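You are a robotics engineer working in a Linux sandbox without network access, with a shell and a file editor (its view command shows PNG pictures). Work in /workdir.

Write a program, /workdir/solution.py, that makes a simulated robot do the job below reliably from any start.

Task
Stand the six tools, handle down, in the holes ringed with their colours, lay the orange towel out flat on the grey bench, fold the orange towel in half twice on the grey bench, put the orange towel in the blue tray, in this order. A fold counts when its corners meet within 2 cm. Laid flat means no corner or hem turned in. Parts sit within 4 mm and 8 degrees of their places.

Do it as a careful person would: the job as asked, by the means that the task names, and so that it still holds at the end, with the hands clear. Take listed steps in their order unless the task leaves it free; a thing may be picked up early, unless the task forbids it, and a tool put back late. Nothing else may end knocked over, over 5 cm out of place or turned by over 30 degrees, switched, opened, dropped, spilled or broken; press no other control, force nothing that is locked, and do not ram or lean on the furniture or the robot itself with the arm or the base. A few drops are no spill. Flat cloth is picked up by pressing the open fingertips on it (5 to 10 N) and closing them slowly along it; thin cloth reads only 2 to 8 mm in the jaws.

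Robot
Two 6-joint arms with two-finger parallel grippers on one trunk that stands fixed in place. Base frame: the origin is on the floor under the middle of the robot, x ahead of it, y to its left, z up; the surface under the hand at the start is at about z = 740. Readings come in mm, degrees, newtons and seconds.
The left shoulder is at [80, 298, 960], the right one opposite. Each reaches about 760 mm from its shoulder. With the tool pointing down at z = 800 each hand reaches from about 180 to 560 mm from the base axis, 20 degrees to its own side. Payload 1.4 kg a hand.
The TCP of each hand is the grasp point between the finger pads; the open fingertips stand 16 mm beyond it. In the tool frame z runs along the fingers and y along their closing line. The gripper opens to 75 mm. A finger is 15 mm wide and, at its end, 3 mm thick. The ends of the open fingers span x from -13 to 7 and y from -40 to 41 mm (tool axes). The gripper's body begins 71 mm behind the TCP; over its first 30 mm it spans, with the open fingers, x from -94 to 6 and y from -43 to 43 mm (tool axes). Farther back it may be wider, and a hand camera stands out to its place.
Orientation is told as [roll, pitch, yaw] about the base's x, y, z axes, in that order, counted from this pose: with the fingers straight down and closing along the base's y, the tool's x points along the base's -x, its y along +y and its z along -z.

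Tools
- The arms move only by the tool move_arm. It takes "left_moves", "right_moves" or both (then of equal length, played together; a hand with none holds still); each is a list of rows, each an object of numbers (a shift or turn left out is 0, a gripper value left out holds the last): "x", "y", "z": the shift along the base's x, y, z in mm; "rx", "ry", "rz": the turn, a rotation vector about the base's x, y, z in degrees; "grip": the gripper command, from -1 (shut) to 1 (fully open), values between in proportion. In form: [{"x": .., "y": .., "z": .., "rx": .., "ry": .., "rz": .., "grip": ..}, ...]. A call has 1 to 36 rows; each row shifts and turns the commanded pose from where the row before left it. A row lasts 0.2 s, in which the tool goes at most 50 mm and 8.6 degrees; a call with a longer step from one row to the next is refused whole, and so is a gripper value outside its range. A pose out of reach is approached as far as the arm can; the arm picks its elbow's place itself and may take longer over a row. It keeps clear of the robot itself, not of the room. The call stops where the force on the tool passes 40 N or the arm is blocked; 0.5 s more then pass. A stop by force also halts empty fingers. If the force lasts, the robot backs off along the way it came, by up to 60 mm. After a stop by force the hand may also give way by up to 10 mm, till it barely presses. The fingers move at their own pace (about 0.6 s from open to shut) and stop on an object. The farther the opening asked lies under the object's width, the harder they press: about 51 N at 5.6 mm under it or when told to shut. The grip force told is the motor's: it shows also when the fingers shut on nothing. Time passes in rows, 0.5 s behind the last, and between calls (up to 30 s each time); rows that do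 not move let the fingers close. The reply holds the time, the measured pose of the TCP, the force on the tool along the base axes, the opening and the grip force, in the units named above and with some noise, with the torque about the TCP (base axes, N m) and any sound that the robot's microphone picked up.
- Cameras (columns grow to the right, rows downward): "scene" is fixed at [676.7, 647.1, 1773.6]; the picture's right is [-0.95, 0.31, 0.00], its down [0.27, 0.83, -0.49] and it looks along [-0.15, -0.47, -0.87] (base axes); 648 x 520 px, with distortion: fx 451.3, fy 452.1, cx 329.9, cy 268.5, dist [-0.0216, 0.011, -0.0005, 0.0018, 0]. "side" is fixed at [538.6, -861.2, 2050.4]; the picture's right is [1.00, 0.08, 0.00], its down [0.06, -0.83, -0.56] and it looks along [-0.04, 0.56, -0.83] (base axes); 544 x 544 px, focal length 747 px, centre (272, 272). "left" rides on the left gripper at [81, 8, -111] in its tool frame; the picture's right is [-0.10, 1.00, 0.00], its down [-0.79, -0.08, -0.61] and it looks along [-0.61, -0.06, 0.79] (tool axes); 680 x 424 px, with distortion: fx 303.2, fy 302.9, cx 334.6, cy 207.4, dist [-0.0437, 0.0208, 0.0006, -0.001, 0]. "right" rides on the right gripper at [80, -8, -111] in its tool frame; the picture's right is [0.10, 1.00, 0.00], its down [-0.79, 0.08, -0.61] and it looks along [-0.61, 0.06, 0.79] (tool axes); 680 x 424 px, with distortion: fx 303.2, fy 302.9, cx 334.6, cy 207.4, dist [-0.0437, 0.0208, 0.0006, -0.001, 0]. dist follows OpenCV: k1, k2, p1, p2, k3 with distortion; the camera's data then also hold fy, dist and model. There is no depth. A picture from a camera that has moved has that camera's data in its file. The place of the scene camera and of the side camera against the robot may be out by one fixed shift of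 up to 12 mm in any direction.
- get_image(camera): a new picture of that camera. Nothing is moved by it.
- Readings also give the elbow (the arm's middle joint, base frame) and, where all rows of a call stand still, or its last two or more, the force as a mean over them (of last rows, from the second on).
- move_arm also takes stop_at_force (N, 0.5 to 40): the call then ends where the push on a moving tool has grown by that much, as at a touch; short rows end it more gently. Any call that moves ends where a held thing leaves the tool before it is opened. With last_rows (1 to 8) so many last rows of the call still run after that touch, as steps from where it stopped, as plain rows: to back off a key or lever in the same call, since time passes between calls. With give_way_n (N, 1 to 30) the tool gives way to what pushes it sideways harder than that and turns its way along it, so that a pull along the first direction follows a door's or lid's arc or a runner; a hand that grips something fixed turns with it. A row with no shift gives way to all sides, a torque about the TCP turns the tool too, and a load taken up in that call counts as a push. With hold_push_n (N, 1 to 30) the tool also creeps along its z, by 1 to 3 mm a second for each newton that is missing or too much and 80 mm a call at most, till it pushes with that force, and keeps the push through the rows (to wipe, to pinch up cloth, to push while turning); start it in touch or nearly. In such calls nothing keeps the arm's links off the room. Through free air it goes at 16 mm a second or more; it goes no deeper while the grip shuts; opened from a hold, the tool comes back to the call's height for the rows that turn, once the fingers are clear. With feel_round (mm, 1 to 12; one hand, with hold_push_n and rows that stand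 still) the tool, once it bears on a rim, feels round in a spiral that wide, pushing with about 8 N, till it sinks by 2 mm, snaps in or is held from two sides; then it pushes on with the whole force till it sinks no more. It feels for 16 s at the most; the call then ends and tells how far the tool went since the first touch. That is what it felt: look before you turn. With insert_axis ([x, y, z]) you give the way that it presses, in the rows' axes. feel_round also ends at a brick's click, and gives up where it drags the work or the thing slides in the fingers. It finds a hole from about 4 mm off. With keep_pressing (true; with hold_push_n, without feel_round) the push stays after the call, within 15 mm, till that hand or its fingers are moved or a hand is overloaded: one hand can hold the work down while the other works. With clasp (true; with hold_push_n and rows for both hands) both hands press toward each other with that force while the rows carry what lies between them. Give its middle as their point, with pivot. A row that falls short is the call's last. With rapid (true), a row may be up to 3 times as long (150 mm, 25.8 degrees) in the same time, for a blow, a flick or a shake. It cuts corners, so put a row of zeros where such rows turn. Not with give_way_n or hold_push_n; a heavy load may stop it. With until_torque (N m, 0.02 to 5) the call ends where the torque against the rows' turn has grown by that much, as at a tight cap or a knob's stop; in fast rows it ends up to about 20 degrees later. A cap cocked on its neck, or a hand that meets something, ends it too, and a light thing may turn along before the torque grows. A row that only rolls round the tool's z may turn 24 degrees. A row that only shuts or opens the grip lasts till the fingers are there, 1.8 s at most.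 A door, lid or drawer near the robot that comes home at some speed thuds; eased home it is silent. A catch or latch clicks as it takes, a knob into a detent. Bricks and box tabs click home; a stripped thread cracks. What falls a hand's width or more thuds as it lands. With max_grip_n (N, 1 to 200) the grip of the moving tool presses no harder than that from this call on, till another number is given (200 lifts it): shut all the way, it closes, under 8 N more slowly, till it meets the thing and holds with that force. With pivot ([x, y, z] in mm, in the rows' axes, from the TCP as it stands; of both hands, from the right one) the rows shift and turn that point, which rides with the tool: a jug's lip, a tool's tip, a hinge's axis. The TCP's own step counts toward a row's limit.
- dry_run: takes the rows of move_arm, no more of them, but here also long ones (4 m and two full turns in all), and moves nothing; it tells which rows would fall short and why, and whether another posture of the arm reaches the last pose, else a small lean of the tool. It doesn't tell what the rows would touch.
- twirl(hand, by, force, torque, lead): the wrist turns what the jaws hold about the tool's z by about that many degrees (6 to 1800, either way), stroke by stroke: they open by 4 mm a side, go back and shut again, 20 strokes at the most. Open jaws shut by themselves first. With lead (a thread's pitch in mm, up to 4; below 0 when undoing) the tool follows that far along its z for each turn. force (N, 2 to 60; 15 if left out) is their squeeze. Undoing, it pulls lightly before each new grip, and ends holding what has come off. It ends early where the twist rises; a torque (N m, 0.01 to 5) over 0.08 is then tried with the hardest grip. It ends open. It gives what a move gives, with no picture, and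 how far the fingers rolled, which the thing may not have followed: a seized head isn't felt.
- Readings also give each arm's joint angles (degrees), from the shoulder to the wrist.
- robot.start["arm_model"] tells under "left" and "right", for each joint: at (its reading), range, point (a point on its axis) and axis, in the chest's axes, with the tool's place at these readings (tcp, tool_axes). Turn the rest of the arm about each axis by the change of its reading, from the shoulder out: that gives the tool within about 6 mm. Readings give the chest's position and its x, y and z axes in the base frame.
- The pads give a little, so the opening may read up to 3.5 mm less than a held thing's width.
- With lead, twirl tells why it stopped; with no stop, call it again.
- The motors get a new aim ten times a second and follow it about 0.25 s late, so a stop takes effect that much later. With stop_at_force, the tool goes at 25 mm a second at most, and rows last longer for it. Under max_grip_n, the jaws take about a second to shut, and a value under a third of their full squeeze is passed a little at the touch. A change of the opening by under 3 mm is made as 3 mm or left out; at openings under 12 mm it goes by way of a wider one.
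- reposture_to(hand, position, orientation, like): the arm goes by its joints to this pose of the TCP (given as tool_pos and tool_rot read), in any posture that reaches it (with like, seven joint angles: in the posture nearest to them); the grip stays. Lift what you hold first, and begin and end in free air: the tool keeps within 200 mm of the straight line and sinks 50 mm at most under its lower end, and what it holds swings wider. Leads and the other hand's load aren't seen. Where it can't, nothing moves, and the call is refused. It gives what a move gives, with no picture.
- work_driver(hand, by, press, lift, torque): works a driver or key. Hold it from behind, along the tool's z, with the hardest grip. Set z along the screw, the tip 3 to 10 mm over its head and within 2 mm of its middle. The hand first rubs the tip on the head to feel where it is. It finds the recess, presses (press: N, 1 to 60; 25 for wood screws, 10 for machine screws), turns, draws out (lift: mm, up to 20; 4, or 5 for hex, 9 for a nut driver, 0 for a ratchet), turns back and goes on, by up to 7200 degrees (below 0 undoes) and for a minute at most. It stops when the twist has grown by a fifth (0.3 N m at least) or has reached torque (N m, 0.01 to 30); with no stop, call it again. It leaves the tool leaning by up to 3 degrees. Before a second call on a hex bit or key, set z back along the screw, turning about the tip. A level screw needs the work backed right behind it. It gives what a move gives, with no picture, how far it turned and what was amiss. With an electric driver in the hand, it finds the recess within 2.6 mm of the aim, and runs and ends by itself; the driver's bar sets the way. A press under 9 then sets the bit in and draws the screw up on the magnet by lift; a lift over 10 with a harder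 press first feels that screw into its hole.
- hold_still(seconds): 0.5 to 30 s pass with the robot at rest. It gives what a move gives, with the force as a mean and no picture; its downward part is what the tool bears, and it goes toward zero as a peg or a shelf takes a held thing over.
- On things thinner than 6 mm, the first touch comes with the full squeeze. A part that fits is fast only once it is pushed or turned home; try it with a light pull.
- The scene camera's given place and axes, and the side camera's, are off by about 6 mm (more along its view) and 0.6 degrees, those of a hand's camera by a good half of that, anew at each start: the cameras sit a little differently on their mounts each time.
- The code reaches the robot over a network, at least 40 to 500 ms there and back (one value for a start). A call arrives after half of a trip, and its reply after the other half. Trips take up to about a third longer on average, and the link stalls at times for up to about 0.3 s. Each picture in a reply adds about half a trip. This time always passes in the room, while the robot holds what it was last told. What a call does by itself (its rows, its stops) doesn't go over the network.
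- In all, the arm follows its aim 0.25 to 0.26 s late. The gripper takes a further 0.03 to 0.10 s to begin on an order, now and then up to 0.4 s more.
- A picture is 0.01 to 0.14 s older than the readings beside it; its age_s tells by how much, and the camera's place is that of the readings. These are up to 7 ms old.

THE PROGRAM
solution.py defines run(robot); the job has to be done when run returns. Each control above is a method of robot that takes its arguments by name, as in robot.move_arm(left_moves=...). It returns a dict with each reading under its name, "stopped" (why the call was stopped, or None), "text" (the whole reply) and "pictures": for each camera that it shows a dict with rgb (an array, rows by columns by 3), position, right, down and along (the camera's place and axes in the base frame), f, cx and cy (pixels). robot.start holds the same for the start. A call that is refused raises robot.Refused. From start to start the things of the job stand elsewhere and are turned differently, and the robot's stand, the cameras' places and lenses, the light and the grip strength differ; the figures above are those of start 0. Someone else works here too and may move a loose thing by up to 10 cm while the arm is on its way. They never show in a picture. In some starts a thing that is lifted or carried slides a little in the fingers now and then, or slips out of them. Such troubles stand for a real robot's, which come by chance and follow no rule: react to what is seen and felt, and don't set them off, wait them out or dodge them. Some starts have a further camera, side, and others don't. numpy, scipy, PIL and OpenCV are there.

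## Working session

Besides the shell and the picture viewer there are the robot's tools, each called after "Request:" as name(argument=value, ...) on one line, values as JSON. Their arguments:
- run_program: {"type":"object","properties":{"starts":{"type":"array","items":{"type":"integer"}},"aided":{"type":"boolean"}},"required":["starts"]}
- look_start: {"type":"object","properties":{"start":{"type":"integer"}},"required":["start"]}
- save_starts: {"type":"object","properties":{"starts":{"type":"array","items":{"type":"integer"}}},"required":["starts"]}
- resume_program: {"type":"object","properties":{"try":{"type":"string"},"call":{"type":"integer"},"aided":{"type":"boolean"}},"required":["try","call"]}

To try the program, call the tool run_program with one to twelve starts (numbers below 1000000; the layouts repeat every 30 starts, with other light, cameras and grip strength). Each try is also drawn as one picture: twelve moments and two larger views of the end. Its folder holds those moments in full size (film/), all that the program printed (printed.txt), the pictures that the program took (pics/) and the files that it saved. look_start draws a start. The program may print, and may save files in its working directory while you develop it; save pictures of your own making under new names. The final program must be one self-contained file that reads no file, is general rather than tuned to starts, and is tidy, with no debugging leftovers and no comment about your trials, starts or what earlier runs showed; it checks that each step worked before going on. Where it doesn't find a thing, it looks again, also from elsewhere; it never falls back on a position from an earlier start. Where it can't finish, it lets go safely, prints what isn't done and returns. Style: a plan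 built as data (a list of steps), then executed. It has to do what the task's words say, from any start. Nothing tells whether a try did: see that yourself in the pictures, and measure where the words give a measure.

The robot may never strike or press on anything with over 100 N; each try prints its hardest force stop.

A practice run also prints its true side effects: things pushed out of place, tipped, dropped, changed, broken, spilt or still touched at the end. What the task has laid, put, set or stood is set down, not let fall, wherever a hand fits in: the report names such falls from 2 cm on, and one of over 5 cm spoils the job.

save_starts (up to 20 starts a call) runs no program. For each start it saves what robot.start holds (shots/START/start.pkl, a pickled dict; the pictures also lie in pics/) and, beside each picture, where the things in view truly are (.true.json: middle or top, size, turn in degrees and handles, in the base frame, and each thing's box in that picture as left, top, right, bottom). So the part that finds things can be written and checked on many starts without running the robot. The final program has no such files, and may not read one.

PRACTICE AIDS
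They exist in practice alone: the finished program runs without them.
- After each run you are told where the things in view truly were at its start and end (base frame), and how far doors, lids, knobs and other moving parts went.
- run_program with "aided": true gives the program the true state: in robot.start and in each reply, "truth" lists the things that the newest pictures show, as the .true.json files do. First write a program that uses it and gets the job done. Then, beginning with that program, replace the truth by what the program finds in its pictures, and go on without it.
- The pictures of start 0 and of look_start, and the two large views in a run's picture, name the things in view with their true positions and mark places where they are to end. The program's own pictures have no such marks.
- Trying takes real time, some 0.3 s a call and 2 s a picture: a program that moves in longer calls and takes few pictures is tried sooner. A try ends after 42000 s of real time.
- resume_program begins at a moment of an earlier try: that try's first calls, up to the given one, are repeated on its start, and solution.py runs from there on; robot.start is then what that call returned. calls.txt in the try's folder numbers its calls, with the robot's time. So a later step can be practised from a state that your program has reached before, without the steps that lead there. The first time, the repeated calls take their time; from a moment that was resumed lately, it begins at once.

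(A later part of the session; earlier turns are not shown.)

```bash
cd /workdir/dev/src; cat 40_arms* 65_reach*
```

```text
# ---------------------------------------------------------------- arms

FULL_OPENING = 75.0
FINGERTIPS = np.array([[5.8, -39.0, 13.5], [5.8, 39.0, 13.5]])
# How far the command must lead each joint before it moves, upward and downward in angle.
FRICTION = np.array([[0.3, 1.5, 0.85, 1.3, 1.1, 0.85], [-0.3, -1.45, -1.35, -1.3, -1.1, -0.85]])
GEAR_PLAY = np.array([0.25, 0.0, 0.0, 0.0, 0.1, 0.1])
STIFFNESS = np.array([80.0, 80.0, 80.0, 10.0, 10.0, 10.0])  # N m for one radian
WRIST_LEAD = np.array([0.0, 0.0, 0.0, 0.6, 0.6, 0.6])  # rows by which the slow wrist is led
# Spread of an arm's errors: six joint offsets, the camera's shift and turn, the wrist's sag.
ARM_ERROR_SPREAD = np.array([1.0, 1.0, 1.2, 2.0, 2.0, 2.0, 3.5, 3.5, 3.5, 0.35, 0.35, 0.35, 0.4])

# Cuts through a finger: tool z, the x of its slanting edge, its thickness.
FINGER_CUTS = ((16, -7, 3), (-10, -29, 9), (-32, -49, 15), (-42, -65, 19), (-55, -95, 24), (-70, -97, 27))


def box_corners(low, high):
    return np.array([[x, y, z] for x in (low[0], high[0]) for y in (low[1], high[1]) for z in (low[2], high[2])], float)


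def gripper_parts(opening):
    """Convex parts of the hand, each by its corners in the tool's frame."""
    parts = [box_corners((-94, -43, -101), (6, 43, -71)), box_corners((-80, -35, -200), (-8, 35, -101)), box_corners((72, -20, -134), (96, 20, -109))]
    for side in (-1, 1):
        cuts = [[(x, side * (opening / 2 + y), z) for x in (7, edge) for y in (0, thickness)] for z, edge, thickness in FINGER_CUTS]
        parts += [np.array(a + b, float) for a, b in zip(cuts, cuts[1:])]
    return parts


@lru_cache(maxsize=None)
def gripper_points(opening, count=5):
    """Points all over the hand, in the tool's frame."""
    pairs = [(a, b) for part in gripper_parts(opening) for k, a in enumerate(part) for b in part[k + 1:]]
    return np.unique(np.round([a + s * (b - a) for a, b in pairs for s in np.linspace(0, 1, count)]), axis=0)


def body_of(side, pose, opening):
    """Centres and radii of balls that cover the hand and its arm."""
    q = inverse(side, *pose)
    (shoulder, elbow, pitch, wrist), _ = arm_chain(side, q)
    crook = elbow + rz(q[0]) @ ry(q[1] + q[2]) @ [-60, 0, 0]
    motor = wrist + rz(q[0]) @ ry(q[1:4].sum()) @ [-66, 0, 0]
    links = [(shoulder + elbow) / 2, elbow, *np.linspace(crook, pitch, 5), wrist, motor]
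    hand = pose[0] + gripper_points(5 * round(opening / 5), 3) @ pose[1].T
    return np.vstack([links, hand]), np.append([35, 45, 40, 36, 36, 38, 50, 42, 46], np.zeros(len(hand)))


class Arm:
    """One arm: what it reads, what it was told, and its calibration."""

    def __init__(self, name, start):
        self.name, self.side = name, SIDES[name]
        self.errors = np.zeros(len(ARM_ERROR_SPREAD))
        self.q, self.way = None, np.zeros(6)
        self.read(start)
        self.aim = self.q.copy()
        p, R = forward(self.side, self.q)
        C, axes = camera_pose(start['pictures'][name])
        self.given_mount = R.T @ (C - p), R.T @ axes

    def read(self, reply):
        R = Rotation.from_euler('xyz', reply[self.name + '_tool_rot'], degrees=True).as_matrix() @ hand_axes(0)
        self.note(inverse(self.side, np.array(reply[self.name + '_tool_pos']), R))
        self.width, self.posture = reply[self.name + '_gripper_width'], list(reply[self.name + '_joint angles'])
        self.force = np.array(reply.get(self.name + '_mean force', reply[self.name + '_ft_force']))

    def read_picture(self, picture):
        C, axes = camera_pose(picture)
        R = axes @ self.given_mount[1].T
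        self.note(inverse(self.side, C - R @ self.given_mount[0], R))

    def note(self, q):
        if self.q is not None:
            self.way = np.clip(self.way + (q - self.q) / np.maximum(GEAR_PLAY, 0.2), -1, 1)
        self.q = q

    def true_joints(self, q, way=0.0, errors=None):
        errors = self.errors if errors is None else errors
        reach = UPPER_ARM * np.sin(np.radians(q[1])) + FOREARM * np.sin(np.radians(q[1] + q[2] - ELBOW_BEND))
        sag = np.array([0, 0.0013 * (reach - 300), 0, (0.9 + errors[12]) * np.sin(np.radians(q[1:4].sum())), 0, 0])
        return q + errors[:6] + sag - GEAR_PLAY * way

    def joints_for(self, pose):
        q = inverse(self.side, *pose)
        return 2 * q - self.true_joints(q)

    def slack(self, pose):
        q = self.joints_for(pose)
        return slack(q) if q[2] > ELBOW_BEND + 3 else q[2] - 24 - length(forward(self.side, self.true_joints(q))[0] - pose[0]) / 3

    @property
    def pose(self):
        return forward(self.side, self.true_joints(self.q, self.way))

    def mount(self, errors=None):
        return nudged(self.given_mount, (self.errors if errors is None else errors)[6:12])

    def camera(self, pose=None, errors=None):
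        (p, R), (C, axes) = pose or self.pose, self.mount(errors)
        return p + R @ C, R @ axes

    def tool_for(self, camera):
        C, axes = self.mount()
        R = camera[1] @ axes.T
        return camera[0] - R @ C, R

    def hide_gripper(self, view):
        """Marks the fingers and the gripper's body as not to be read in this hand's picture."""
        half = self.width / 2
        parts = [[(x, y, z) for x, z in ((9, -69), (-90, -69), (9, -90)) for y in (-60, 60)]]
        for s in (-1, 1):
            parts.append([(x, s * (half + y), z) for x, z, thick in ((8, 17, 4), (-5, 17, 4), (8, -8, 7), (-22, -8, 7)) for y in (-0.5, thick)])
            parts.append([(x, s * (half + y), z) for x, z, thick in ((8, -8, 7), (-22, -8, 7), (9, -50, 19), (9, -70, 21), (-72, -70, 21))
                          for y in (-0.5, thick)])
        for part in parts:
            hull = cv2.convexHull(np.round(view.project(part, self.mount())).astype(np.int32))
            cv2.fillConvexPoly(view.free, hull, 0)
        view.free = cv2.erode(view.free, np.ones((3, 3)))

    def lean_for(self, q, force):
        """How far the command must lie beyond the joints for the tool to push with this force."""
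        return np.degrees(np.degrees(jacobian(self.side, q)[:3].T @ force / 1000) / STIFFNESS)

    def aims(self, track):
        """Commands, one for each row, that take the joints along a track in spite of their friction."""
        where, lead, out = self.q.copy(), np.clip(self.aim - self.q, FRICTION[1], FRICTION[0]), []
        for k, q in enumerate(track):
            step = q - where
            moves = abs(step) > 0.12
            lead = np.where(moves, np.where(step > 0, FRICTION[0], FRICTION[1]), lead)
            where = np.where(moves, q, where)
            out.append(where + lead + WRIST_LEAD * (track[min(k + 1, len(track) - 1)] - q))
        return out


def pose_between(a, b, share):
    return a[0] + share * (b[0] - a[0]), turn(share * turn_of(b[1] @ a[1].T)) @ a[1]


class Rig:
    """Both arms and all cameras."""

    def __init__(self, robot):
        self.robot = robot
        self.arms = {name: Arm(name, robot.start) for name in SIDES}
        self.left, self.right = self.arms['left'], self.arms['right']
        self.fixed = {name: camera_pose(p) for name, p in robot.start['pictures'].items() if name not in SIDES}
        self.stopped = None

    def other(self, arm):
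        return self.right if arm is self.left else self.left

    def look(self, name):
        picture = self.robot.get_image(camera=name)['pictures'][name]
        if name in self.fixed:
            return View(name, picture, self.fixed[name])
        arm = self.arms[name]
        arm.read_picture(picture)
        view = View(name, picture, arm.camera())
        view.joints = arm.q, arm.way
        arm.hide_gripper(view)
        return view

    def play(self, aims, grips=None, rest=0, **options):
        """Sends joint commands, a list for each arm, as rows; grips lists an opening (mm) or None for each of them.

        Commands that the robot finds out of reach are left out."""
        grips, count = grips or {}, len(next(iter(aims.values())))
        rows, owners = {arm: [] for arm in aims}, []
        last = {arm: forward(arm.side, arm.aim) for arm in aims}
        for k in range(count):
            poses = {arm: forward(arm.side, aims[arm][k]) for arm in aims}
            steps = {arm: np.append(poses[arm][0] - last[arm][0], turn_of(poses[arm][1] @ last[arm][1].T)) for arm in aims}
            parts = 1 + int(max(max(length(s[:3]) / 49, length(s[3:]) / 8.5) for s in steps.values()) / (3 if options.get('rapid') else 1))
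            for arm in aims:
                row = dict(zip(('x', 'y', 'z', 'rx', 'ry', 'rz'), (steps[arm] / parts).tolist()))
                if arm in grips and grips[arm][k] is not None:
                    row['grip'] = float(np.clip(2 * grips[arm][k] / FULL_OPENING - 1, -1, 1))
                rows[arm] += [row] * parts
            last, owners = poses, owners + [k] * parts
        for first in range(0, len(owners) + rest, 36):
            try:
                reply = self.robot.move_arm(**{arm.name + '_moves': (rows[arm] + [{}] * rest)[first:first + 36] for arm in aims}, **options)
            except self.robot.Refused as refusal:
                raise Failure('a move was refused: %s' % refusal)
            self.take(reply)
            short = [int(number) for key in reply if 'out of reach' in key for number in re.findall(r'\d+', str(reply[key]))[:1]]
            if self.stopped or short:
                break
        for arm in aims:
            arm.aim = arm.q.copy() if self.stopped or short else aims[arm][-1]
        if short and not self.stopped:
            for arm in aims:
                self.restate(arm)
            k = owners[min(first + min(short), len(owners)) - 1] + 2
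            if k < count:
                return self.play({arm: aims[arm][k:] for arm in aims}, {arm: grips[arm][k:] for arm in grips}, rest, **options)
        return not self.stopped

    def take(self, reply):
        self.stopped = reply['stopped']
        for arm in self.arms.values():
            arm.read(reply)

    def restate(self, arm):
        """Rows only tell changes; this gives an arm's command anew as a whole."""
        p, R = forward(arm.side, arm.aim)
        angles = Rotation.from_matrix(R @ hand_axes(0).T).as_euler('xyz', degrees=True)
        try:
            self.take(self.robot.reposture_to(hand=arm.name, position=p.tolist(), orientation=angles.tolist(), like=arm.posture))
        except self.robot.Refused as refusal:
            print('The %s arm keeps its command: %s' % (arm.name, refusal))
            LOG('TROUBLE refused', refusal)

    def tracks(self, paths, speed, straight=True):
        """Joint tracks, row by row, through the waypoints of each arm; all arms pass their waypoints together, with no speed given one in each row."""
        poses = {arm: [arm.pose, *path] for arm, path in paths.items()}
        joints = {arm: np.array([arm.joints_for(pose) for pose in poses[arm]]) for arm in paths}
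        rows = np.max([[1 + int(max(length(b[0] - a[0]) / (0.2 * speed), length(turn_of(b[1] @ a[1].T)) / 6.5, abs(step).max() / 7)) if speed else 1
                        for a, b, step in zip(poses[arm], poses[arm][1:], np.diff(joints[arm], axis=0))] for arm in paths], axis=0)
        legs = [(k, (row + 1) / count) for k, count in enumerate(rows) for row in range(count)]
        return {arm: [arm.joints_for(pose_between(poses[arm][k], poses[arm][k + 1], s)) if straight else q[k] + s * (q[k + 1] - q[k]) for k, s in legs]
                for arm, q in joints.items()}

    def move(self, paths, speed=160.0, straight=True, openings=None, rest=1, push=None):
        """Moves the arms through their waypoints, setting the openings at the outset and pushing as told all along."""
        aims, options = {}, {} if speed else {'rapid': True}
        for arm, track in self.tracks(paths, speed, straight).items():
            track = [np.clip(q, [-170, -80, 20, -86, -86, -116], [170, 115, 172, 86, 86, 116]) for q in track]
            aims[arm] = [a + (0 if push is None else arm.lean_for(q, push)) for a, q in zip(arm.aims(track), track)]
        grips = {arm: [opening] * len(aims[arm]) for arm, opening in (openings or {}).items()}
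        return self.play(aims, grips, rest, **options)

    def grip(self, arms, openings, rest=0, **options):
        """Takes the fingers through a list of openings, one for each row, with the arms at rest."""
        return self.play({arm: [arm.aim] * len(openings) for arm in arms}, {arm: openings for arm in arms}, rest, **options)

    def settle(self, goals, tolerance=1.5, point=np.zeros(3), weights=(1, 1, 1), tries=5, swing=True):
        """Works the joints free of their friction until a point of each tool is at its goal; tells the largest miss."""
        for attempt in range(tries + 1):
            aims, worst = {}, 0.0
            for arm, goal in goals.items():
                p, R = arm.pose
                miss = np.append((goal[0] + goal[1] @ point - p - R @ point) * weights, turn_of(goal[1] @ R.T))
                worst = max(worst, length(miss[:3]))
                if length(miss[:3]) < tolerance and length(miss[3:]) < 1.5 + tolerance / 2:
                    continue
                J = jacobian(arm.side, arm.q)
                J[:3] = (J[:3] + np.radians(np.cross(J[3:].T, R @ point)).T) * np.array(weights)[:, None]
                free, scale = np.array([swing] + [True] * 5), np.array([1, 1, 1, 0.6, 0.6, 0.6])
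                for _ in range(2):
                    A = J * scale[:, None] * free
                    step = np.linalg.solve(A.T @ A + np.diag([0.6, 0.6, 0.6, 0.05, 0.05, 0.02]), A.T @ (miss * scale))
                    free = abs(step) > [0.12, 0.15, 0.15, 0.05, 0.05, 0.3]
                lead = arm.aim - arm.q
                needed = np.where(step > 0, FRICTION[0], FRICTION[1]) * 0.9
                needed = np.where(lead / needed > 0.75, lead, needed)
                aims[arm] = [arm.q + np.where(free, step + needed, 0.6 * lead)]
            if not aims or attempt == tries:
                break
            self.play(aims, rest=2)
        return worst


# ---------------------------------------------------------------- choosing poses and ways that are clear

ROOM_WANTED, SLACK_WANTED = 9.0, 7.0


def tips_at(point, R):
    """The pose in which the ends of the fingers are at this point, with their lowest corner at its height."""
    return point - 16 * R[:, 2] + 7 * abs(R[2, 0]) * UP, R


def tips_of(pose):
    return pose[0] - tips_at(np.zeros(3), pose[1])[0]


def yaw_of(R):
    """The heading that the hand has once it is set upright."""
    return wrap(heading((swing_onto(R[:, 2], -UP) @ R)[:, 1]) - 90)


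def cheapest(scene, arm, options, opening, other, lifts=(0,), but=None):
    """The cost and pose of the best of the options (cost, pose); want of reach or room, at each of the lifts, adds to the cost."""
    best = (np.inf, None)
    for cost, pose in sorted(options, key=lambda option: option[0]):
        if cost >= best[0]:
            break
        cost += 10 * max(SLACK_WANTED - min(arm.slack(raised(pose, lift)) for lift in lifts), 0) ** 1.5 + 6 * max(abs(arm.joints_for(pose)[4]) - 55, 0)
        if cost < best[0]:
            cost += 6 * max(ROOM_WANTED - min(scene.room(arm, raised(pose, lift), opening, other, but) for lift in lifts), 0) ** 1.5
            best = min(best, (cost, pose), key=lambda b: b[0])
    return best


def nearest_pose(scene, arm, point, R, opening, other=None, last=None):
    """The cost and pose with the fingertips at the point that is turned least from R, and from the last one, yet in reach and clear."""
    out, options = heading(point - arm_base(arm.side)), []
    for lean in range(-16, 90, 8):
        for roll in (0, -15, 15, -30, 30):
            tilt = turn(roll * along(out)) @ turn(-lean * along(out + 90))
            for swerve in range(-90, 91, 15):
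                axes = tilt @ rz(swerve) @ R
                change = 0 if last is None else np.degrees(np.arccos(np.clip((np.trace(axes @ last.T) - 1) / 2, -1, 1)))
                options.append((abs(swerve) + 0.5 * abs(lean) + 0.8 * abs(roll) + 0.3 * change, tips_at(point, axes)))
    return cheapest(scene, arm, options, opening, other)


def free_pose(scene, arm, *wish):
    cost, pose = nearest_pose(scene, arm, *wish)
    if cost > 400:
        raise Failure('the %s hand has no room or reach there' % arm.name)
    return pose


def holds_cloth(arm):
    return 1.0 < arm.width < 22


def find_way(scene, goals, openings):
    """The room to spare and the waypoints of a way that is high and wide enough to be clear."""
    rig = scene.rig
    widths = {arm: max(arm.width, openings.get(arm, 0)) for arm in goals}
    best = (-np.inf, None)
    for height, apart in ((70, 0), (70, 50), (130, 0), (130, 60), (200, 0), (200, 100), (270, 0), (270, 140)):
        paths = {arm: [] for arm in goals}
        for arm, goal in goals.items():
            other = rig.other(arm)
            for pose, beside in ((arm.pose, other.pose), (goal, goals.get(other, other.pose))):
                tips = tips_of(pose)
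                away = apart * along(heading(tips - tips_of(beside))) * (length(tips - tips_of(beside)) < 350)
                paths[arm].append(nearest_pose(scene, arm, at_height(tips + away, max(tips[2], BENCH + height)), pose[1], widths[arm])[1])
            paths[arm].append(goal)
        poses = {arm: [forward(arm.side, arm.true_joints(q)) for q in track] for arm, track in rig.tracks(paths, 160, straight=False).items()}
        rooms = [min(scene.room(arm, poses[arm][k], widths[arm], poses[rig.other(arm)][k] if len(goals) > 1 else rig.other(arm).pose) for arm in goals)
                 for k in range(len(next(iter(poses.values()))))]
        best = max(best, (min(rooms) - min(rooms[0], rooms[-1], 2 * ROOM_WANTED), paths), key=lambda b: b[0])
        if best[0] > -3:
            break
    LOG('   travel', height, apart, best[0], min(rooms))
    return best


def travel(scene, goals, openings=None, rest=3):
    """Takes hands to their goals; if there is no clear way, empty hands first go to their rest, one after the other."""
    rig, openings = scene.rig, openings or {}
    spare, paths = find_way(scene, goals, openings)
    idle = [arm for arm in rig.arms.values() if not holds_cloth(arm)]
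    while spare < -12 and idle:
        ways = {arm: find_way(scene, {arm: rest_pose(arm)}, {}) for arm in idle}
        arm = max(idle, key=lambda arm: ways[arm][0])
        idle.remove(arm)
        rig.move(ways[arm][1], straight=False, rest=2)
        spare, paths = find_way(scene, goals, openings)
    if spare < -25:
        raise Failure('there is no clear way for the arms')
    arrived = rig.move(paths, straight=False, openings=openings, rest=rest)
    if not arrived and 'held thing left' in rig.stopped:
        arrived = rig.move(find_way(scene, goals, openings)[1], straight=False, openings=openings, rest=rest)
    if not arrived or rest and any(length(arm.pose[0] - goal[0]) > 70 for arm, goal in goals.items()):
        raise Failure('an arm does not get through')


def free_poses(scene, places, last):
    """Free poses for hands that are to be at their places at the same time; last gives both hands' poses before."""
    poses = dict(last)
    for checked in (False, True) if len(places) > 1 else (True,):
        for arm, place in places.items():
            poses[arm] = free_pose(scene, arm, *place, arm.width, poses[scene.rig.other(arm)] if checked else None, last[arm][1])
    return poses


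def carry(scene, ways, speed=130.0, rest=1):
    """Takes the fingertips straight through points, each with the axes that the hand should have there."""
    rig = scene.rig
    last = {arm: arm.pose for arm in rig.arms.values()}
    ways = {arm: [(tips_of(arm.pose), arm.pose[1])] + way for arm, way in ways.items()}
    paths = {arm: [] for arm in ways}
    for k in range(1, len(next(iter(ways.values())))):
        steps = 1 + bool(speed) * int(max(max(length(way[k][0] - way[k - 1][0]) / 110, length(turn_of(way[k][1] @ way[k - 1][1].T)) / 40) for way in ways.values()))
        for share in np.arange(1, steps + 1) / steps:
            last = free_poses(scene, {arm: pose_between(way[k - 1], way[k], share) for arm, way in ways.items()}, last)
            for arm in ways:
                paths[arm].append(last[arm])
    LOG('   carry', {arm.name[0]: ' '.join('%d/%d/%d/%d' % (yaw_of(p[1]), np.degrees(np.arccos(np.clip(-p[1][2, 2], -1, 1))), arm.slack(p), scene.room(arm, p, arm.width, paths[rig.other(arm)][k] if len(paths) > 1 else None)) for k, p in enumerate(path)) for arm, path in paths.items()})
    return rig.move(paths, speed, rest=rest)
```

```bash
cd /workdir/dev/src; cat 70_cloth* 72_tray*
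```

```text
# ---------------------------------------------------------------- handling cloth

# A tip is pinched along its middle line, with the outer finger on the bench beside it.
TIP_OPENING, TIP_DEPTH = 60.0, 47.0
SLIDE_REACH = 612.0


def rub(rig, grips, opening, widths, force):
    """Presses the fingertips down while they go through these widths; from the opening to the last width, each hand goes from its first pose to its second."""
    aims = {}
    for arm, grip in grips.items():
        track = [arm.joints_for(raised(pose_between(*grip, (w - opening) / (widths[-1] - opening)), 1)) for w in np.append(widths[0], widths)]
        aims[arm] = [a + arm.lean_for(q, -(force + 0.3 * (k % 2)) * UP) for k, (a, q) in enumerate(zip(arm.aims(track), track))]
    return rig.play(aims, dict.fromkeys(grips, [None, None, *widths[1:]]), rest=3)


def pinch(rig, grips, opening, force=4.0):
    """Presses the open fingertips on the cloth, closes them slowly along it, and tells whether they hold some.

    grips gives each arm's poses in touch with the bench, as it begins to close and as it ends."""
    poses = {arm: pose for arm, (pose, _) in grips.items()}
    rig.move({arm: [raised(pose, 24)] for arm, pose in poses.items()}, speed=110, openings=dict.fromkeys(grips, opening), rest=2)
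    rig.settle({arm: raised(pose, 24) for arm, pose in poses.items()}, 1.6, 16 * UP, (1, 1, 0.3), tries=3)
    rig.move({arm: [raised(pose, 3)] for arm, pose in poses.items()}, speed=45, rest=1)
    LOG('  low', *[x for arm, pose in poses.items() for x in (tips_of(arm.pose) - tips_of(pose), arm.force)])
    for _ in range(3):
        if rub(rig, grips, opening, np.append(np.linspace(min(max(arm.width for arm in grips), opening), 13, 9), 0), force):
            break
    LOG('  shut', *[x for arm, (_, pose) in grips.items() for x in (tips_of(arm.pose) - tips_of(pose), arm.force, arm.width)], CORNERS())
    return all(map(holds_cloth, grips))


def spread(rig, poses, forward, force):
    """Sets the fingertips on the cloth side by side and parts them, so that one holds it while the other strokes it out in a direction."""
    narrow, wide = 13.0, 13.0 + VAR.get('stroke', 44)
    rig.move({arm: [raised(pose, 22)] for arm, pose in poses.items()}, speed=110, openings=dict.fromkeys(poses, narrow), rest=2)
    rig.settle({arm: raised(pose, 22) for arm, pose in poses.items()}, 2.5, 16 * UP, (1, 1, 0.3), tries=2)
    rig.move({arm: [raised(pose, 2)] for arm, pose in poses.items()}, speed=45, rest=1)
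    LOG('  on', *[x for arm, pose in poses.items() for x in (tips_of(arm.pose) - tips_of(pose), arm.force)], STACK())
    rub(rig, {arm: (pose, shifted(pose, (wide - narrow) / 2 * forward)) for arm, pose in poses.items()}, narrow, np.linspace(narrow, wide, 9), force)
    LOG('  spread', *[x for arm, pose in poses.items() for x in (tips_of(arm.pose) - tips_of(pose), arm.force, arm.width)], STACK())
    rig.move({arm: [raised(arm.pose, 25), raised(arm.pose, 60)] for arm in poses}, speed=80, rest=3)


def slide(scene, strokes, force=1.5):
    """Presses the shut fingertips lightly on the cloth and slides them; strokes lists each hand's points, with the axes that it should have there."""
    rig, stages = scene.rig, []
    poses = {arm: tips_at(*strokes[arm][0]) if arm in strokes else arm.pose for arm in rig.arms.values()}
    for places in zip(*strokes.values()):
        poses = free_poses(scene, dict(zip(strokes, places)), poses)
        stages.append({arm: poses[arm] for arm in strokes})
    LOG('   stages', {arm.name[0]: ' '.join('%d/%d/%d/%d' % (yaw_of(p[1]), np.degrees(np.arccos(np.clip(-p[1][2, 2], -1, 1))), arm.slack(p), scene.room(arm, p, 0, s.get(rig.other(arm)))) for s in stages for p in [s[arm]]) for arm in strokes})
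    first, last = stages[0], stages[-1]
    travel(scene, {arm: raised(pose, 32) for arm, pose in first.items()}, dict.fromkeys(first, 0), rest=2)
    rig.settle({arm: raised(pose, 24) for arm, pose in first.items()}, 3.0, 16 * UP, (1, 1, 0.3), tries=2)
    rig.move({arm: [raised(pose, -2)] for arm, pose in first.items()}, speed=45, rest=3, push=-force * UP)
    LOG('  pressed', force, *[x for arm, pose in first.items() for x in (arm.name[0], tips_of(arm.pose) - tips_of(pose), arm.force)], CORNERS())
    offsets = {arm: tips_of(arm.pose) - tips_of(pose) for arm, pose in first.items()}
    leads = dict.fromkeys(first, np.zeros(3))
    for stage in stages[1:] + [last] * 5:
        rig.move({arm: [(p + offsets[arm] + leads[arm], R)] for arm, (p, R) in stage.items()}, speed=45, rest=2, push=-force * UP)
        misses = {arm: at_height(tips_of(pose) + offsets[arm] - tips_of(arm.pose), 0) for arm, pose in stage.items()}
        LOG('  slid', *[x for arm in stage for x in (arm.name[0], 'miss', tips_of(stage[arm]) + offsets[arm] - tips_of(arm.pose), arm.force)], CORNERS())
        if stage is last:
            misses = {arm: miss for arm, miss in misses.items() if miss @ unit(strokes[arm][-1][0] - strokes[arm][-2][0]) > 3}
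        if not misses:
            break
        leads.update({arm: leads[arm] + miss * min(1.2 if stage is last else 0.7, 9 / length(miss)) for arm, miss in misses.items()})
    rig.move({arm: [raised(arm.pose, 45)] for arm in first}, speed=80, rest=0)


def check_holding(arms):
    for arm in arms:
        if not holds_cloth(arm):
            raise Failure('the towel is not in the %s hand' % arm.name)


def carry_cloth(scene, ways, speed=130.0, rest=1):
    done = carry(scene, ways, speed, rest)
    check_holding(ways)
    if not done:
        raise Failure('the arms were stopped: %s' % scene.rig.stopped)


def draw(scene, ways, speed=130.0, rest=1):
    """Takes held tips through points, each given against the workplace with the heading in which the cloth runs from the hand."""
    origin = at_height(scene.workplace, BENCH)
    carry_cloth(scene, {arm: [(origin + point, rz(inward) @ scene.holds[arm]) for point, inward in way] for arm, way in ways.items()}, speed, rest)


def let_go(scene, ways, opening):
    """Opens the hands while they take their first step, and moves them on; ways lists each hand's shifts from where it is."""
    rig = scene.rig
    poses = {arm: arm.pose for arm in ways}
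    rig.move({arm: [shifted(poses[arm], way[0])] for arm, way in ways.items()}, speed=60, openings=dict.fromkeys(ways, opening), rest=3)
    carry(scene, {arm: [(tips_of(poses[arm]) + shift, poses[arm][1]) for shift in way[1:]] for arm, way in ways.items()}, speed=90, rest=0)


def tip_pose(scene, arm, tip):
    """The cost and pose for pinching a tip, best with the hand's front toward its own side of the cloth, and never across the tray's wall."""
    point = tip.point + (TIP_DEPTH - TIP_OPENING / 2) * along(tip.inward) + floor_under(scene, tip.point) * UP
    swerves = [swerve for swerve in (*range(-50, 51, 10), *range(130, 231, 10))
               if scene.tray.gap(point + np.outer(np.linspace(-36, 36, 9), along(tip.inward + swerve))).min() > 14]
    options = [(abs(wrap(swerve, 180)) + 30 * (swerve > 90) + 0.4 * abs(lean), tips_at(point, hand_axes(tip.inward + 90 * arm.side + swerve, lean)))
               for swerve in swerves for lean in (0, 8, 16, 22, 28, 33, 38, 43, -8, -16)]
    return cheapest(scene, arm, options, TIP_OPENING, scene.rig.other(arm).pose, (0, 70))


def floor_under(scene, point):
    """The height above the bench of what lies under a point."""
    on_board = (abs(scene.board.to_local(point)[:2]) < BOARD_HALF).all()
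    return BOARD_TOP if on_board else TRAY_FLOOR * (abs(scene.tray.to_local(point)[:2]) < TRAY_HALF).all()


def reach_tip(scene, arm, tip):
    cost, pose = tip_pose(scene, arm, tip)
    if cost > 160:
        raise Failure('the %s hand cannot get at the towel' % arm.name)
    return pose


def sight_tip(scene, arm, tip):
    """Takes the open hand over a tip, and returns the tip as the hand sees it from there."""
    first = tip
    for _ in range(3):
        travel(scene, {arm: raised(reach_tip(scene, arm, tip), 70)}, {arm: TIP_OPENING}, rest=4)
        if tip.flaw == SHAPELESS:
            break
        view = look(scene, arm.name)
        DUMP('tip', [view])
        footprint, sought = towel_footprint([view]), tip
        tip = footprint.tip_near(sought.point, 35) or footprint.end_toward(first.inward + 180, first.point, 0.6)
        LOG('  tip', arm.name, *sought, 'seen', *tip, CORNERS())
        if length(tip.point - sought.point) < 40:
            break
    return tip


def take_tip(scene, arm, tip):
    """Pinches a tip, harder if the first pinch misses, and lifts it a little; tells whether it was a clean corner."""
    for force in (2.5 if tip.flaw == SHAPELESS else 4.0, 8.0):
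        tip = sight_tip(scene, arm, tip)
        pose = reach_tip(scene, arm, tip)
        if length(turn_of(pose[1] @ arm.pose[1].T)) > 25:
            travel(scene, {arm: raised(pose, 70)}, rest=0)
        if pinch(scene.rig, {arm: (pose, shifted(pose, 8 * along(tip.inward)))}, TIP_OPENING, force):
            carry(scene, {arm: [(tips_of(pose) + 45 * UP + 20 * along(tip.inward), pose[1])]})
            if holds_cloth(arm):
                break
        LOG('TROUBLE missed', CORNERS())
    check_holding([arm])
    scene.holds[arm] = hand_axes(90 * arm.side + wrap(yaw_of(pose[1]) - tip.inward + 90, 180))
    return tip.flaw < 0.3 and arm.width < 5.6


def put_down(scene, arms):
    """Lets go of the cloth that these hands hold; if it is lifted, it is first lowered onto the free bench or, failing that, where it is."""
    rig, arms = scene.rig, [arm for arm in arms if holds_cloth(arm)]
    if not arms:
        return
    both = all(map(holds_cloth, rig.arms.values()))
    ways = {}
    for arm in arms:
        tips = tips_of(arm.pose)
        place = at_height(scene.workplace + [np.clip(tips[0] - scene.workplace[0], 40 if both else 150, 260), 135 * arm.side * both], BENCH + 30)
        ways[arm] = [(at_height(place, max(tips[2], BENCH + 90)), arm.pose[1]), (place, hand_axes(yaw_of(arm.pose[1])))]
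    try:
        if max(tips_of(arm.pose)[2] for arm in arms) > BENCH + 35:
            if not both:
                travel(scene, {rig.other(arms[0]): rest_pose(rig.other(arms[0]))}, rest=0)
            carry(scene, ways, speed=110)
        let_go(scene, dict.fromkeys(arms, [8 * UP, 110 * UP]), 45)
    except Failure as failure:
        LOG('TROUBLE put down', failure)
        drops = {arm: next((drop for drop in range(5, 500, 5) if scene.room(arm, raised(arm.pose, -drop), 45) < 20), 5) - 5 for arm in arms}
        rig.move({arm: [raised(arm.pose, -drop)] for arm, drop in drops.items()}, speed=80)
        rig.grip(arms, [45] * 3)


# ---------------------------------------------------------------- making room between the board and the tray

WALL_OPENING = 40.0
NEAREST_TRAY = 400.0  # nearer to the robot, the hand has no room to lay the towel into it


def find_tray(scene, views):
    """Finds the tray in the views or, failing that, from several places of the right hand."""
    for xy in ((450, -320), (330, -300), (560, -330), (450, -150), (450, -480), None):
        if fit_tray(scene, views):
            return
        views = [look(scene, 'right')] if xy and look_at(scene.rig, scene.rig.right, at_height(xy, BENCH), 430) else []
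    raise Failure('the tray is not in view')


def wall_grip(scene, goal, towel):
    """The hand's pose, in the tray's frame, that takes a wall clear of the towel and can take it to the goal."""
    tray, arm, options = scene.tray, scene.rig.right, []
    for normal, (out, half) in zip((0, 90, 180, 270), (TRAY_HALF, TRAY_HALF[::-1]) * 2):
        for s in np.arange(-120, 121, 20):
            point = (out - TRAY_WALL / 2) * along(normal) + s * along(normal + 90)
            near_towel = (length(towel.cells - tray.to_base(point)[:2]) < 45).any()
            options += [(0.15 * abs(s) + 0.6 * abs(lean) + 15 * (normal % 180 == 0) + 100 * near_towel, tips_at(point + 13 * UP, hand_axes(normal + yaw, lean)))
                        for yaw in (-90, 90) for lean in (0, 10, 20, 30, -10) if abs(s) < half - 25]
    for _, grip in sorted(options, key=lambda option: option[0]):
        poses = [raised(chain(frame, grip), lift) for frame in (tray.pose, goal) for lift in (0, 70)]
        if all(arm.slack(pose) > SLACK_WANTED for pose in poses) and all(scene.room(arm, pose, WALL_OPENING, but=tray) > 12 for pose in poses):
            return grip
    raise Failure('the hand cannot get at the tray')


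def shift_tray(scene, goal, towel):
    """Slides the tray by its wall to the goal."""
    rig, arm, before = scene.rig, scene.rig.right, scene.tray
    goal = level_pose(goal.pose[0], before.yaw + wrap(goal.yaw - before.yaw, 180))
    grip = wall_grip(scene, goal, towel)
    travel(scene, {arm: raised(scene.tray.placed(grip), 70)}, {arm: WALL_OPENING}, rest=4)
    view = look(scene, 'right')
    DUMP('wall', [view])
    seen = fit_tray(scene, [view]) or fit_tray(scene, [view] + [look(scene, name) for name in rig.fixed])
    if not seen or length(scene.tray.pose[0] - before.pose[0]) > 20 or abs(scene.tray.yaw - before.yaw) > 10:
        raise Failure('the tray has moved')
    tray, scene.tray_touched = scene.tray, True
    rig.move({arm: [raised(tray.placed(grip), 30)]}, speed=90, rest=2)
    rig.settle({arm: raised(tray.placed(grip), 30)}, 2.5, tries=2)
    rig.move({arm: [tray.placed(grip)]}, speed=50, rest=2)
    rig.grip([arm], [26, 13, 0], rest=2)
    LOG('  wall', arm.width, grip[0], goal[0], arm.force)
    if 0.8 < arm.width < 9:
        held = chain(undo(arm.pose), tray.pose)
        rig.move({arm: [raised(chain(goal, undo(held)), 2)]}, speed=60, rest=3)
        moved = chain(arm.pose, held)
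        scene.note_tray(moved[0], heading(moved[1][:, 0]))
        scene.tray_touched = True
    let_go(scene, {arm: [2 * UP, 70 * UP]}, 30)


def plan_workplace(scene):
    """Chooses where the towel is to lie; returns the tray as it has to stand for that."""
    board, home = scene.board.to_base(board_outline()), scene.tray_home
    left, right = min(board[:, 1].min(), scene.stand.to_base(box_corners((STAND_X - 27, -110, 0), (STAND_X + 27, 110, 0)))[:, 1].min()), home.corners[:, 1].max()
    half = TOWEL_WIDTH / 2
    y = min(left - half - 28, max(right + half + 62, 0))
    scene.workplace = np.array([np.clip(min(board[:, 0].min(), home.corners[:, 0].min()) + 8, 245, 272), y])
    LOG('workplace', scene.workplace, left, right, 'moved', scene.tray_moved, TRUTH('blue tray') and (TRUTH('blue tray')['centre'], TRUTH('blue tray')['yaw']))
    x = max(home.pose[0][0], NEAREST_TRAY)
    if right < y - half - 48:
        return Tray(level_pose((x, home.pose[0][1]), home.yaw))
    return Tray(level_pose((x, min(y - half - 62 - TRAY_HALF[1], home.pose[0][1])), 0))


def make_room(scene):
    """Sees to it that the towel has room to lie flat; returns fresh views of the bench."""
    rig = scene.rig
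    for tries in range(5):
        views = overview(scene, [rig.left, rig.right])
        DUMP('over', views)
        find_tray(scene, views[1:3])
        goal = plan_workplace(scene)
        if scene.tray.corners[:, 1].max() < scene.workplace[1] - TOWEL_WIDTH / 2 - 42 and (tries or scene.tray.is_near(goal, 32, 15)):
            return views
        try:
            shift_tray(scene, goal, towel_footprint(views))
        except Failure as failure:
            LOG('TROUBLE', failure)
    raise Failure('the tray leaves no room for the towel')


def return_tray(scene):
    """Puts the tray back if it had to make much room, or was dragged."""
    rig = scene.rig
    for _ in range(5):
        views = overview(scene, [rig.right])
        find_tray(scene, views[:2])
        LOG('  home', scene.tray_moved)
        if scene.tray.is_near(scene.tray_home, 22, 12):
            return
        try:
            shift_tray(scene, scene.tray_home, towel_footprint(views, BENCH + 15))
        except Failure as failure:
            LOG('TROUBLE', failure)
    raise Failure('the tray is not back in its place')
```

```bash
cd /workdir/dev/src; cat 74_flatten*; cat ../devlib.py
```

```text
# ---------------------------------------------------------------- laying the towel flat
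# Hung by one corner, the towel shows the opposite one; held by both and trailed, it shows the other two.
# Held by a hem and trailed, it lays the opposite hem out clean. Places are given against the workplace.

EDGE_INSET = TIP_DEPTH / np.sqrt(2)
# Throws: how far out and how high the hands are, row by row. They swing the hanging towel out and drop it, so that its end cannot tuck under.
THROW_END = (168, 490), (202, 497), (278, 500), (320, 500), (318, 495), (280, 460), (247, 396), (220, 325), (197, 290)
THROW_FLAPS = (330, 290), (283, 275), (243, 252), (208, 220), (173, 187), (138, 155), (100, 120)
THROW_NEAR = (298, 422), (290, 431), (216, 427), (138, 434), (135, 435), (188, 371), (209, 297), (216, 236), (222, 213)
THROW_FAR = (180, 420), (235, 426), (320, 432), (375, 430), (375, 420), (345, 385), (310, 315), (275, 245), (230, 195), (195, 170)
HEM_SPAN = 250.0  # between hands that hold a short hem taut by its corners


def find_towel(scene, views):
    """The towel's footprint in the views or, failing that, as the hands see it from other places."""
    for xy in ((450, -250), (600, -50), (450, 250), (300, 60), (450, -480), None):
        footprint = towel_footprint(views)
        if footprint.box() is not None:
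            return footprint
        if xy:
            arm = scene.rig.left if xy[1] > 0 else scene.rig.right
            withdraw(scene.rig)
            views = [look(scene, arm.name)] if look_at(scene.rig, arm, at_height(xy, BENCH), 430) else []
    raise Failure('it is nowhere to be seen')


def pick_up(scene, footprint):
    """Takes the towel by a tip or, if it lies folded or tips have not served, by its upper layer; returns the hand that has it."""
    rig, middle = scene.rig, at_height(footprint.cells.mean(0), BENCH)
    ends = [footprint.end_toward(a) for a in range(0, 360, 45)] + footprint.tips()
    within = [Tip(end.point + 50 * along(end.inward), end.inward, SHAPELESS) for end in ends]
    scene.pickups += 1
    layered = scene.pickups % 4 == 0 or footprint.is_packet()
    for tips in [ends] * (not layered) + [within, [Tip(middle, a, SHAPELESS) for a in range(0, 360, 90)]]:
        options = [(tip_pose(scene, arm, tip)[0] + 400 * tip.flaw - 0.6 * length(tip.point - middle) + 60 * (arm is rig.left)
                    + layered * 0.5 * (tip.point - middle) @ along(135), arm, tip) for tip in tips for arm in (rig.right, rig.left)]
        _, arm, tip = min(options, key=lambda option: option[0])
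        try:
            take_tip(scene, arm, tip)
            return arm
        except Failure as failure:
            LOG('TROUBLE', failure, CORNERS())
            put_down(scene, [arm])
            travel(scene, {arm: rest_pose(arm)})
    raise Failure('neither hand gets hold of the towel')


def throw(scene, ways, rows):
    """Plays a throw; ways turns its rows into the hands' ways."""
    draw(scene, ways(rows[:1]), speed=110, rest=6)
    LOG('  hang', *[arm.width for arm in scene.rig.arms.values()], CORNERS())
    t = _STATE['t']
    draw(scene, ways(rows[1:]), speed=None)
    LOG('  thrown', _STATE['t'] - t, len(rows), *[tips_of(arm.pose) - at_height(scene.workplace, BENCH) for arm in ways(rows)], CORNERS())


def side_by_side(scene, y, gap, inward, rows):
    """Both hands' ways through these distances and heights; the cloth runs from the right hand in the inward heading, and mirrored from the left."""
    return {arm: [((x, y + arm.side * gap / 2, height), -inward * arm.side) for x, height in rows] for arm in scene.rig.arms.values()}


def stretch(scene):
    """Lifts the towel with both hands and draws them apart until it is taut; returns how far apart they are then."""
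    def span():
        return length(tips_of(scene.rig.left.pose) - tips_of(scene.rig.right.pose))

    draw(scene, side_by_side(scene, -25, np.clip(span(), 215, 380), 90, [(200, 200), (270, 300)]), rest=0)
    for gap in (285, 380, 470):
        if gap > span() + 30:
            draw(scene, side_by_side(scene, -25, gap, 90, [(270, 300)]), speed=70, rest=2)
            LOG('  stretch', gap, span(), *[x for arm in scene.rig.arms.values() for x in (arm.width, arm.force)], CORNERS())
            if span() < gap - 18:
                break
    return span()


def trail(scene, arm):
    """Lets the towel hang from one hand and trails it on the bench; returns its end or, if that hung short, its cleanest tip."""
    other, inward = scene.rig.other(arm), -40 * arm.side

    def ways(rows):
        return {arm: [(np.array([25, 170 * arm.side, height]) + out * along(inward), inward) for out, height in rows]}

    travel(scene, {other: rest_pose(other)}, rest=0)
    draw(scene, ways([(230, 250), (THROW_END[0][0], 440)]), speed=150, rest=0)
    throw(scene, ways, THROW_END)
    draw(scene, ways([(0, 190)]))
    views = overview(scene, [other])
    DUMP('trail', views)
    footprint, hand = towel_footprint(views), at_height(tips_of(arm.pose), BENCH)
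    tips = [footprint.end_toward(inward)]
    LOG('  trail', tips_of(arm.pose), *tips[0], length(tips[0].point - hand), CORNERS())
    if length(tips[0].point - hand) < 300:
        tips += [tip for tip in footprint.tips() if length(tip.point - hand) > 130 and tip_pose(scene, other, tip)[0] < 120]
    return min(tips, key=lambda tip: 700 * tip.flaw - length(tip.point - hand))


def take_diagonal(scene, footprint):
    """Takes the towel by a tip, and then by its end, hand over hand, until they hold opposite corners; returns how far apart these are."""
    arm = pick_up(scene, footprint)
    for _ in range(4):
        other = scene.rig.other(arm)
        take_tip(scene, other, trail(scene, arm))
        span = stretch(scene)
        if span > 385:
            return span
        let_go(scene, {arm: [np.array([0, -10 * arm.side, 0]), np.array([0, 50 * arm.side, 50])]}, 50)
        arm = other
    raise Failure('the towel does not hang out')


def trade_corner(scene, span):
    """Trails the towel by its diagonal; the hand that is farther from the free corner then takes that one, which puts a short hem between the hands."""
    rig, middle = scene.rig, at_height((scene.workplace[0] + 240, 0), BENCH)
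    throw(scene, partial(side_by_side, scene, -25, span - 8, 90), THROW_FLAPS)
    draw(scene, side_by_side(scene, -scene.workplace[1], span - 15, 90, [(25, 75)]), speed=110, rest=3)
    views = [look(scene, name) for name in [*SIDES, *rig.fixed]]
    DUMP('tips', views)
    footprint = towel_footprint(views)
    tips = [tip for tip in footprint.tips() if length(tip.point - middle) < 170] + [footprint.end_toward(0, middle)]
    tip = min(tips, key=lambda tip: 400 * tip.flaw - tip.point[0])
    arm = max(rig.arms.values(), key=lambda arm: length(tips_of(arm.pose) - tip.point))
    LOG('  flaps', arm.name, [(t.point[:2].astype(int).tolist(), round(float(t.flaw), 2)) for t in tips], CORNERS())
    put_down(scene, [arm])
    take_tip(scene, arm, tip)


def near_hem(scene, footprint):
    """The left and the right tip of a short hem that lies toward the robot and in reach, or None."""
    rig, found = scene.rig, []
    tips = [tip for tip in footprint.tips() if tip.flaw < 0.4] + [footprint.end_toward(a) for a in (135, -135)]
    for left in tips:
        for right in tips:
            span, run = length(left.point - right.point), heading(right.point - left.point)
            angles = wrap(np.array([left.inward - run, run + 180 - right.inward]))
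            if 235 < span < 325 and abs(wrap(run + 90)) < 40 and abs(angles - 45).max() < 40:
                cost = max(tip_pose(scene, rig.left, left)[0], tip_pose(scene, rig.right, right)[0])
                LOG('  hem', left.point, right.point, span, angles, left.flaw, right.flaw, cost, footprint.area)
                found += [(left.flaw + right.flaw + (abs(span - 292) + abs(angles - 45).sum()) / 100, left, right)] * bool(cost < 150)
    return min(found, key=lambda hem: hem[0])[1:] if found and footprint.area > 0.55 * TOWEL_LENGTH * TOWEL_WIDTH else None


def lay_near(scene, inward):
    """Throws the towel toward the robot by the held hem, so that the other hem lies clean and near."""
    ways = partial(side_by_side, scene, -25, HEM_SPAN, inward)
    draw(scene, ways([(230, 200), (THROW_NEAR[0][0], 380)]), rest=0)
    throw(scene, ways, THROW_NEAR)
    draw(scene, ways([(335, 190), (335, 35)]))
    LOG('  AWAY', 2, scene.workplace, CORNERS())
    let_go(scene, dict.fromkeys(scene.rig.arms.values(), [8 * UP, 110 * UP]), 50)


def lay_far(scene):
    """Throws the towel out by the held hem, and draws it flat toward the robot."""
    ways = partial(side_by_side, scene, -4, HEM_SPAN, 20)
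    draw(scene, ways([(171, 200), (THROW_FAR[0][0], 380)]), rest=0)
    throw(scene, ways, THROW_FAR)
    draw(scene, side_by_side(scene, -4, HEM_SPAN, 45, [(EDGE_INSET + 55, 45), (EDGE_INSET, 10)]), speed=90, rest=2)
    LOG('  TOWARD', 3, scene.workplace, CORNERS())
    let_go(scene, {arm: [np.array([-3, 3 * arm.side, 6]), np.array([-12, 12 * arm.side, 70])] for arm in scene.rig.arms.values()}, 40)


def smooth(scene):
    """Strokes that end of the spread towel outward which is farther from where it should lie."""
    rig, corners = scene.rig, scene.towel
    shifts = rectangle(scene.workplace + [TOWEL_LENGTH / 2 - 2, 0], 0, (TOWEL_LENGTH / 2 + 8, TOWEL_WIDTH / 2 + 2)) - corners
    shifts[:, 0] = [min(shifts[0, 0], -3), min(shifts[1, 0], -3), max(shifts[2, 0], 3), max(shifts[3, 0], 3)]
    strokes = {}
    for arm, k in zip((rig.left, rig.right), max(([0, 1], [3, 2]), key=lambda end: length(shifts[end]).max())):
        inward, across = unit(corners[3 - k] - corners[k]), unit(corners[k ^ 1] - corners[k])
        points, shift = corners[k] + 35 * across + np.outer(np.arange(40, 200, 5), inward), shifts[k] * min(1, 65 / length(shifts[k]))
        point = points[(length(points + shift - arm_base(arm.side)[:2]) < SLIDE_REACH).argmax()]
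        ends = [at_height(p, BENCH + LAYER) for p in (point, point + shift)]
        R = free_pose(scene, arm, max(ends, key=lambda p: length(p - arm_base(arm.side))), hand_axes(heading(ends[0] - arm_base(arm.side)) - 35 * arm.side), 0)[1]
        strokes[arm] = [(p, R) for p in ends]
    LOG('  SMOOTH', 'near' if k == 1 else 'far', *[x[0][:2] for s in strokes.values() for x in s], CORNERS())
    slide(scene, strokes)


def lies_flat(scene, views):
    """Whether the towel lies flat, and on the workplace."""
    return lies_as(FLAT, scene, views) and length(scene.towel[:2].mean(0) - scene.workplace) < 35 and abs(frame_yaw(scene.towel)) < 6


def lay_flat(scene):
    """Spreads the towel out on the workplace, whatever state it is in.

    A spread towel is smoothed and a near hem is thrown out; if that does not do, the towel is turned end for end, and at last taken up anew."""
    arms, hems, strokes = list(scene.rig.arms.values()), 0, 0
    for _ in range(30):
        views = make_room(scene)
        if lies_flat(scene, views):
            return
        LOG('UNFLAT', REPORT())
        if _STATE['t'] > VAR.get('until', 1e9): break
        footprint = find_towel(scene, views)
        strokes = strokes + 1 if strokes < 4 and lies_as(SPREAD, scene, views) and length(scene.towel[:2].mean(0) - scene.workplace) < 90 else 0
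        scene.tray_touched = True
        try:
            if strokes:
                smooth(scene)
                continue
            hem = near_hem(scene, footprint) if hems < 7 else None
            hems = hems + 1 if hem else 0
            if not hem:
                trade_corner(scene, take_diagonal(scene, footprint))
                lay_near(scene, 160)
            elif all([take_tip(scene, arm, tip) for arm, tip in zip(arms, hem)]) and hems % 4:
                lay_far(scene)
            else:
                lay_near(scene, 20)
        except TROUBLES as failure:
            print('Taking the towel up again: %s.' % failure)
            LOG('TROUBLE', failure, CORNERS(), '' if isinstance(failure, Failure) else traceback.format_exc())
            put_down(scene, arms)
    raise Failure('it does not come to lie flat')


# ======== development helpers (not part of the final program)
import copy, os, pickle, time, traceback
np.set_printoptions(precision=1, suppress=True, linewidth=220)
_STATE = dict(t=0.0, calls=0, truth={}, n=0)
def LOG(*a):
    with open('log.txt', 'a') as f:
        print('%6.1f #%d' % (_STATE['t'], _STATE['calls']), *[round(float(x), 2) if isinstance(x, (float, np.floating)) else x for x in a], file=f)
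def SAVE(name, image):
    _STATE['n'] += 1
    cv2.imwrite('d%03d_%s.png' % (_STATE['n'], name), np.ascontiguousarray(image[..., ::-1]) if image.ndim == 3 else image)
def DUMP(name, thing):
    _STATE['n'] += 1
    pickle.dump(thing, open('d%03d_%s.pkl' % (_STATE['n'], name), 'wb'))
def TRUTH(name):
    return _STATE['truth'].get(name)
def ALIAS():
    import sys, types
    m = types.ModuleType('<run_path>'); m.__dict__.update(globals()); sys.modules['<run_path>'] = m
def _slim(self):
    d = dict(self.__dict__); d.pop('lab', None); d['free'] = d['free'].astype(np.uint8); return d
def _fat(self, d):
    self.__dict__.update(d); self.free = self.free.astype(np.float32); self.lab = cv2.cvtColor(self.rgb.astype(np.float32) / 255, cv2.COLOR_RGB2Lab)
View.__getstate__, View.__setstate__ = _slim, _fat
class Spy:
    def __init__(self, robot):
        ALIAS()
        self._r = robot; self.start = robot.start; self.Refused = robot.Refused
        self._see(robot.start)
    def _see(self, r):
        _STATE['t'] = r.get('t', _STATE['t'])
        for o in r.get('truth', []):
            if 'top' in o: _STATE.setdefault('places', {})[o['name']] = o
            if 'centre' in o: _STATE['truth'][o['name']] = o
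        odd = {k: v for k, v in r.items() if not any(s in k for s in ('tool_', 'ft_force', 'torque', 'gripper_', 'joint angles', 'elbow', 'chest', 'truth', 'pictures', 'text', 'arm_model', 'joints allow', 'mean force', 'taken', 'stops so far', 'stopped in')) and k != 't' and v}
        if odd: LOG('  REPLY', odd)
    def __getattr__(self, name):
        def call(**k):
            r = getattr(self._r, name)(**k)
            _STATE['calls'] += 1
            self._see(r)
            return r
        return call
def CHECKPOINT(tag, scene, *things):
    robot, scene.rig.robot = scene.rig.robot, None
    pickle.dump((scene, things), open('cp_%d.pkl' % _STATE['calls'], 'wb'))
    scene.rig.robot = robot
    LOG('checkpoint', tag)
def RESTORE(robot, path):
    scene, things = pickle.load(open(path, 'rb'))
    scene.rig.robot = robot
    if getattr(scene, 'tray', None) is None:
        scene.tray = None
    _STATE['calls'] = int(path.split('_')[-1][:-4])
    return (scene, *things)
def TOWEL():
    o = TRUTH('orange towel')
    return np.array(o['own_corners'])
def SNAP(rig, tag, names=None):
    views = [rig.look(n) for n in (names or rig.fixed)]
    DUMP(tag, views)
    o = TRUTH('orange towel') or {}
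    LOG('SNAP', _STATE['n'], tag, np.array(o.get('own_corners', [])).astype(int).tolist(), o.get('lies_open'), o.get('top_z'), {k: v for k, v in o.items() if k not in ('name', 'centre', 'corners', 'own_corners', 'lies_open', 'top_z', 'box')})
    return views
def TRUE_TRAY(scene):
    o = TRUTH('blue tray') or _STATE['places']['blue tray']
    scene.tray = Tray(level_pose(o.get('centre', o.get('top')), wrap(o['yaw'] + 90, 180)))
def P(*a): return np.array(a, float)
def two(rig, a, b, Ra, Rb):
    return {rig.left: (np.array(a, float), Ra), rig.right: (np.array(b, float), Rb)}
def go(rig, *steps, **k):
    LOG('   slack', [[round(a.slack(p)) for a, p in poses.items()] for poses in steps])
    rig.move({a: [poses[a] for poses in steps] for a in steps[0]}, **k)
def VARIANT(base, variants):
    "the variant for this try, by the number of its folder"
    import glob
    n = max(int(os.path.basename(d)[:3]) for d in glob.glob('/workdir/runs/[0-9]*'))
    LOG('VARIANT', n, os.getcwd(), variants[(n - base) % len(variants)])
    return variants[(n - base) % len(variants)]
def CORNERS():
    o = TRUTH('orange towel') or {}
    return '| %s %s' % (str(np.array(o.get('own_corners', [])).astype(int).tolist()).replace(' ', ''), o.get('lies_open'))
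VAR = {}
def REPORT():
    o = TRUTH('orange towel'); t = TRUTH('blue tray')
    if not o: return ''
    c = np.array(o['own_corners']); d = cdist(c[:, :2], c[:, :2]); order = c[:, 2].argsort()
    return 'open %s top %s pairs %s by height %s tray %s' % (o.get('lies_open'), o.get('top_z'), d[np.triu_indices(4, 1)].round(), (c[order] - c[order[0]] * [1, 1, 0]).astype(int).tolist(), t and (t['centre'], t['yaw']))
def AUTORESTORE(robot):
    import glob, re
    best = (1e9, None)
    for log in glob.glob('/workdir/runs/*/log.txt'):
        for t, n in re.findall(r'([\d.]+) #(\d+) checkpoint', open(log).read()):
            path = os.path.dirname(log) + '/cp_%s.pkl' % n
            if abs(float(t) - robot.start['t']) < 1.5 and os.path.exists(path):
                s, _ = pickle.load(open(path, 'rb'))
                d = sum(length(forward(a.side, a.q)[0] - robot.start[a.name + '_tool_pos']) for a in s.rig.arms.values()) + abs(float(t) - robot.start['t'])
                best = min(best, (d, path))
    out = RESTORE(robot, best[1])
    LOG('restored', best)
    for a in out[0].rig.arms.values():
        a.read(robot.start)
    return out
def ORDER():
    "truth indices: A1 (lower, left), A2 (upper, left), B1 (lower, right), B2 (upper, right) of the halved towel"
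    if not TRUTH('orange towel'): return
    c = TOWEL(); o = c[:, 0].argsort(); held, free = o[:2], o[2:]
    held = held[np.argsort(-c[held, 1])]; free = free[np.argsort(-c[free, 1])]
    VAR['order'] = [free[0], held[0], free[1], held[1]]
class _Rows(np.ndarray):
    def __str__(self): return '| ' + str(np.asarray(self).round(1).tolist()).replace(' ', '')
def STACK():
    return (TOWEL()[VAR['order']] if 'order' in VAR else np.zeros((4, 3))).view(_Rows)
```

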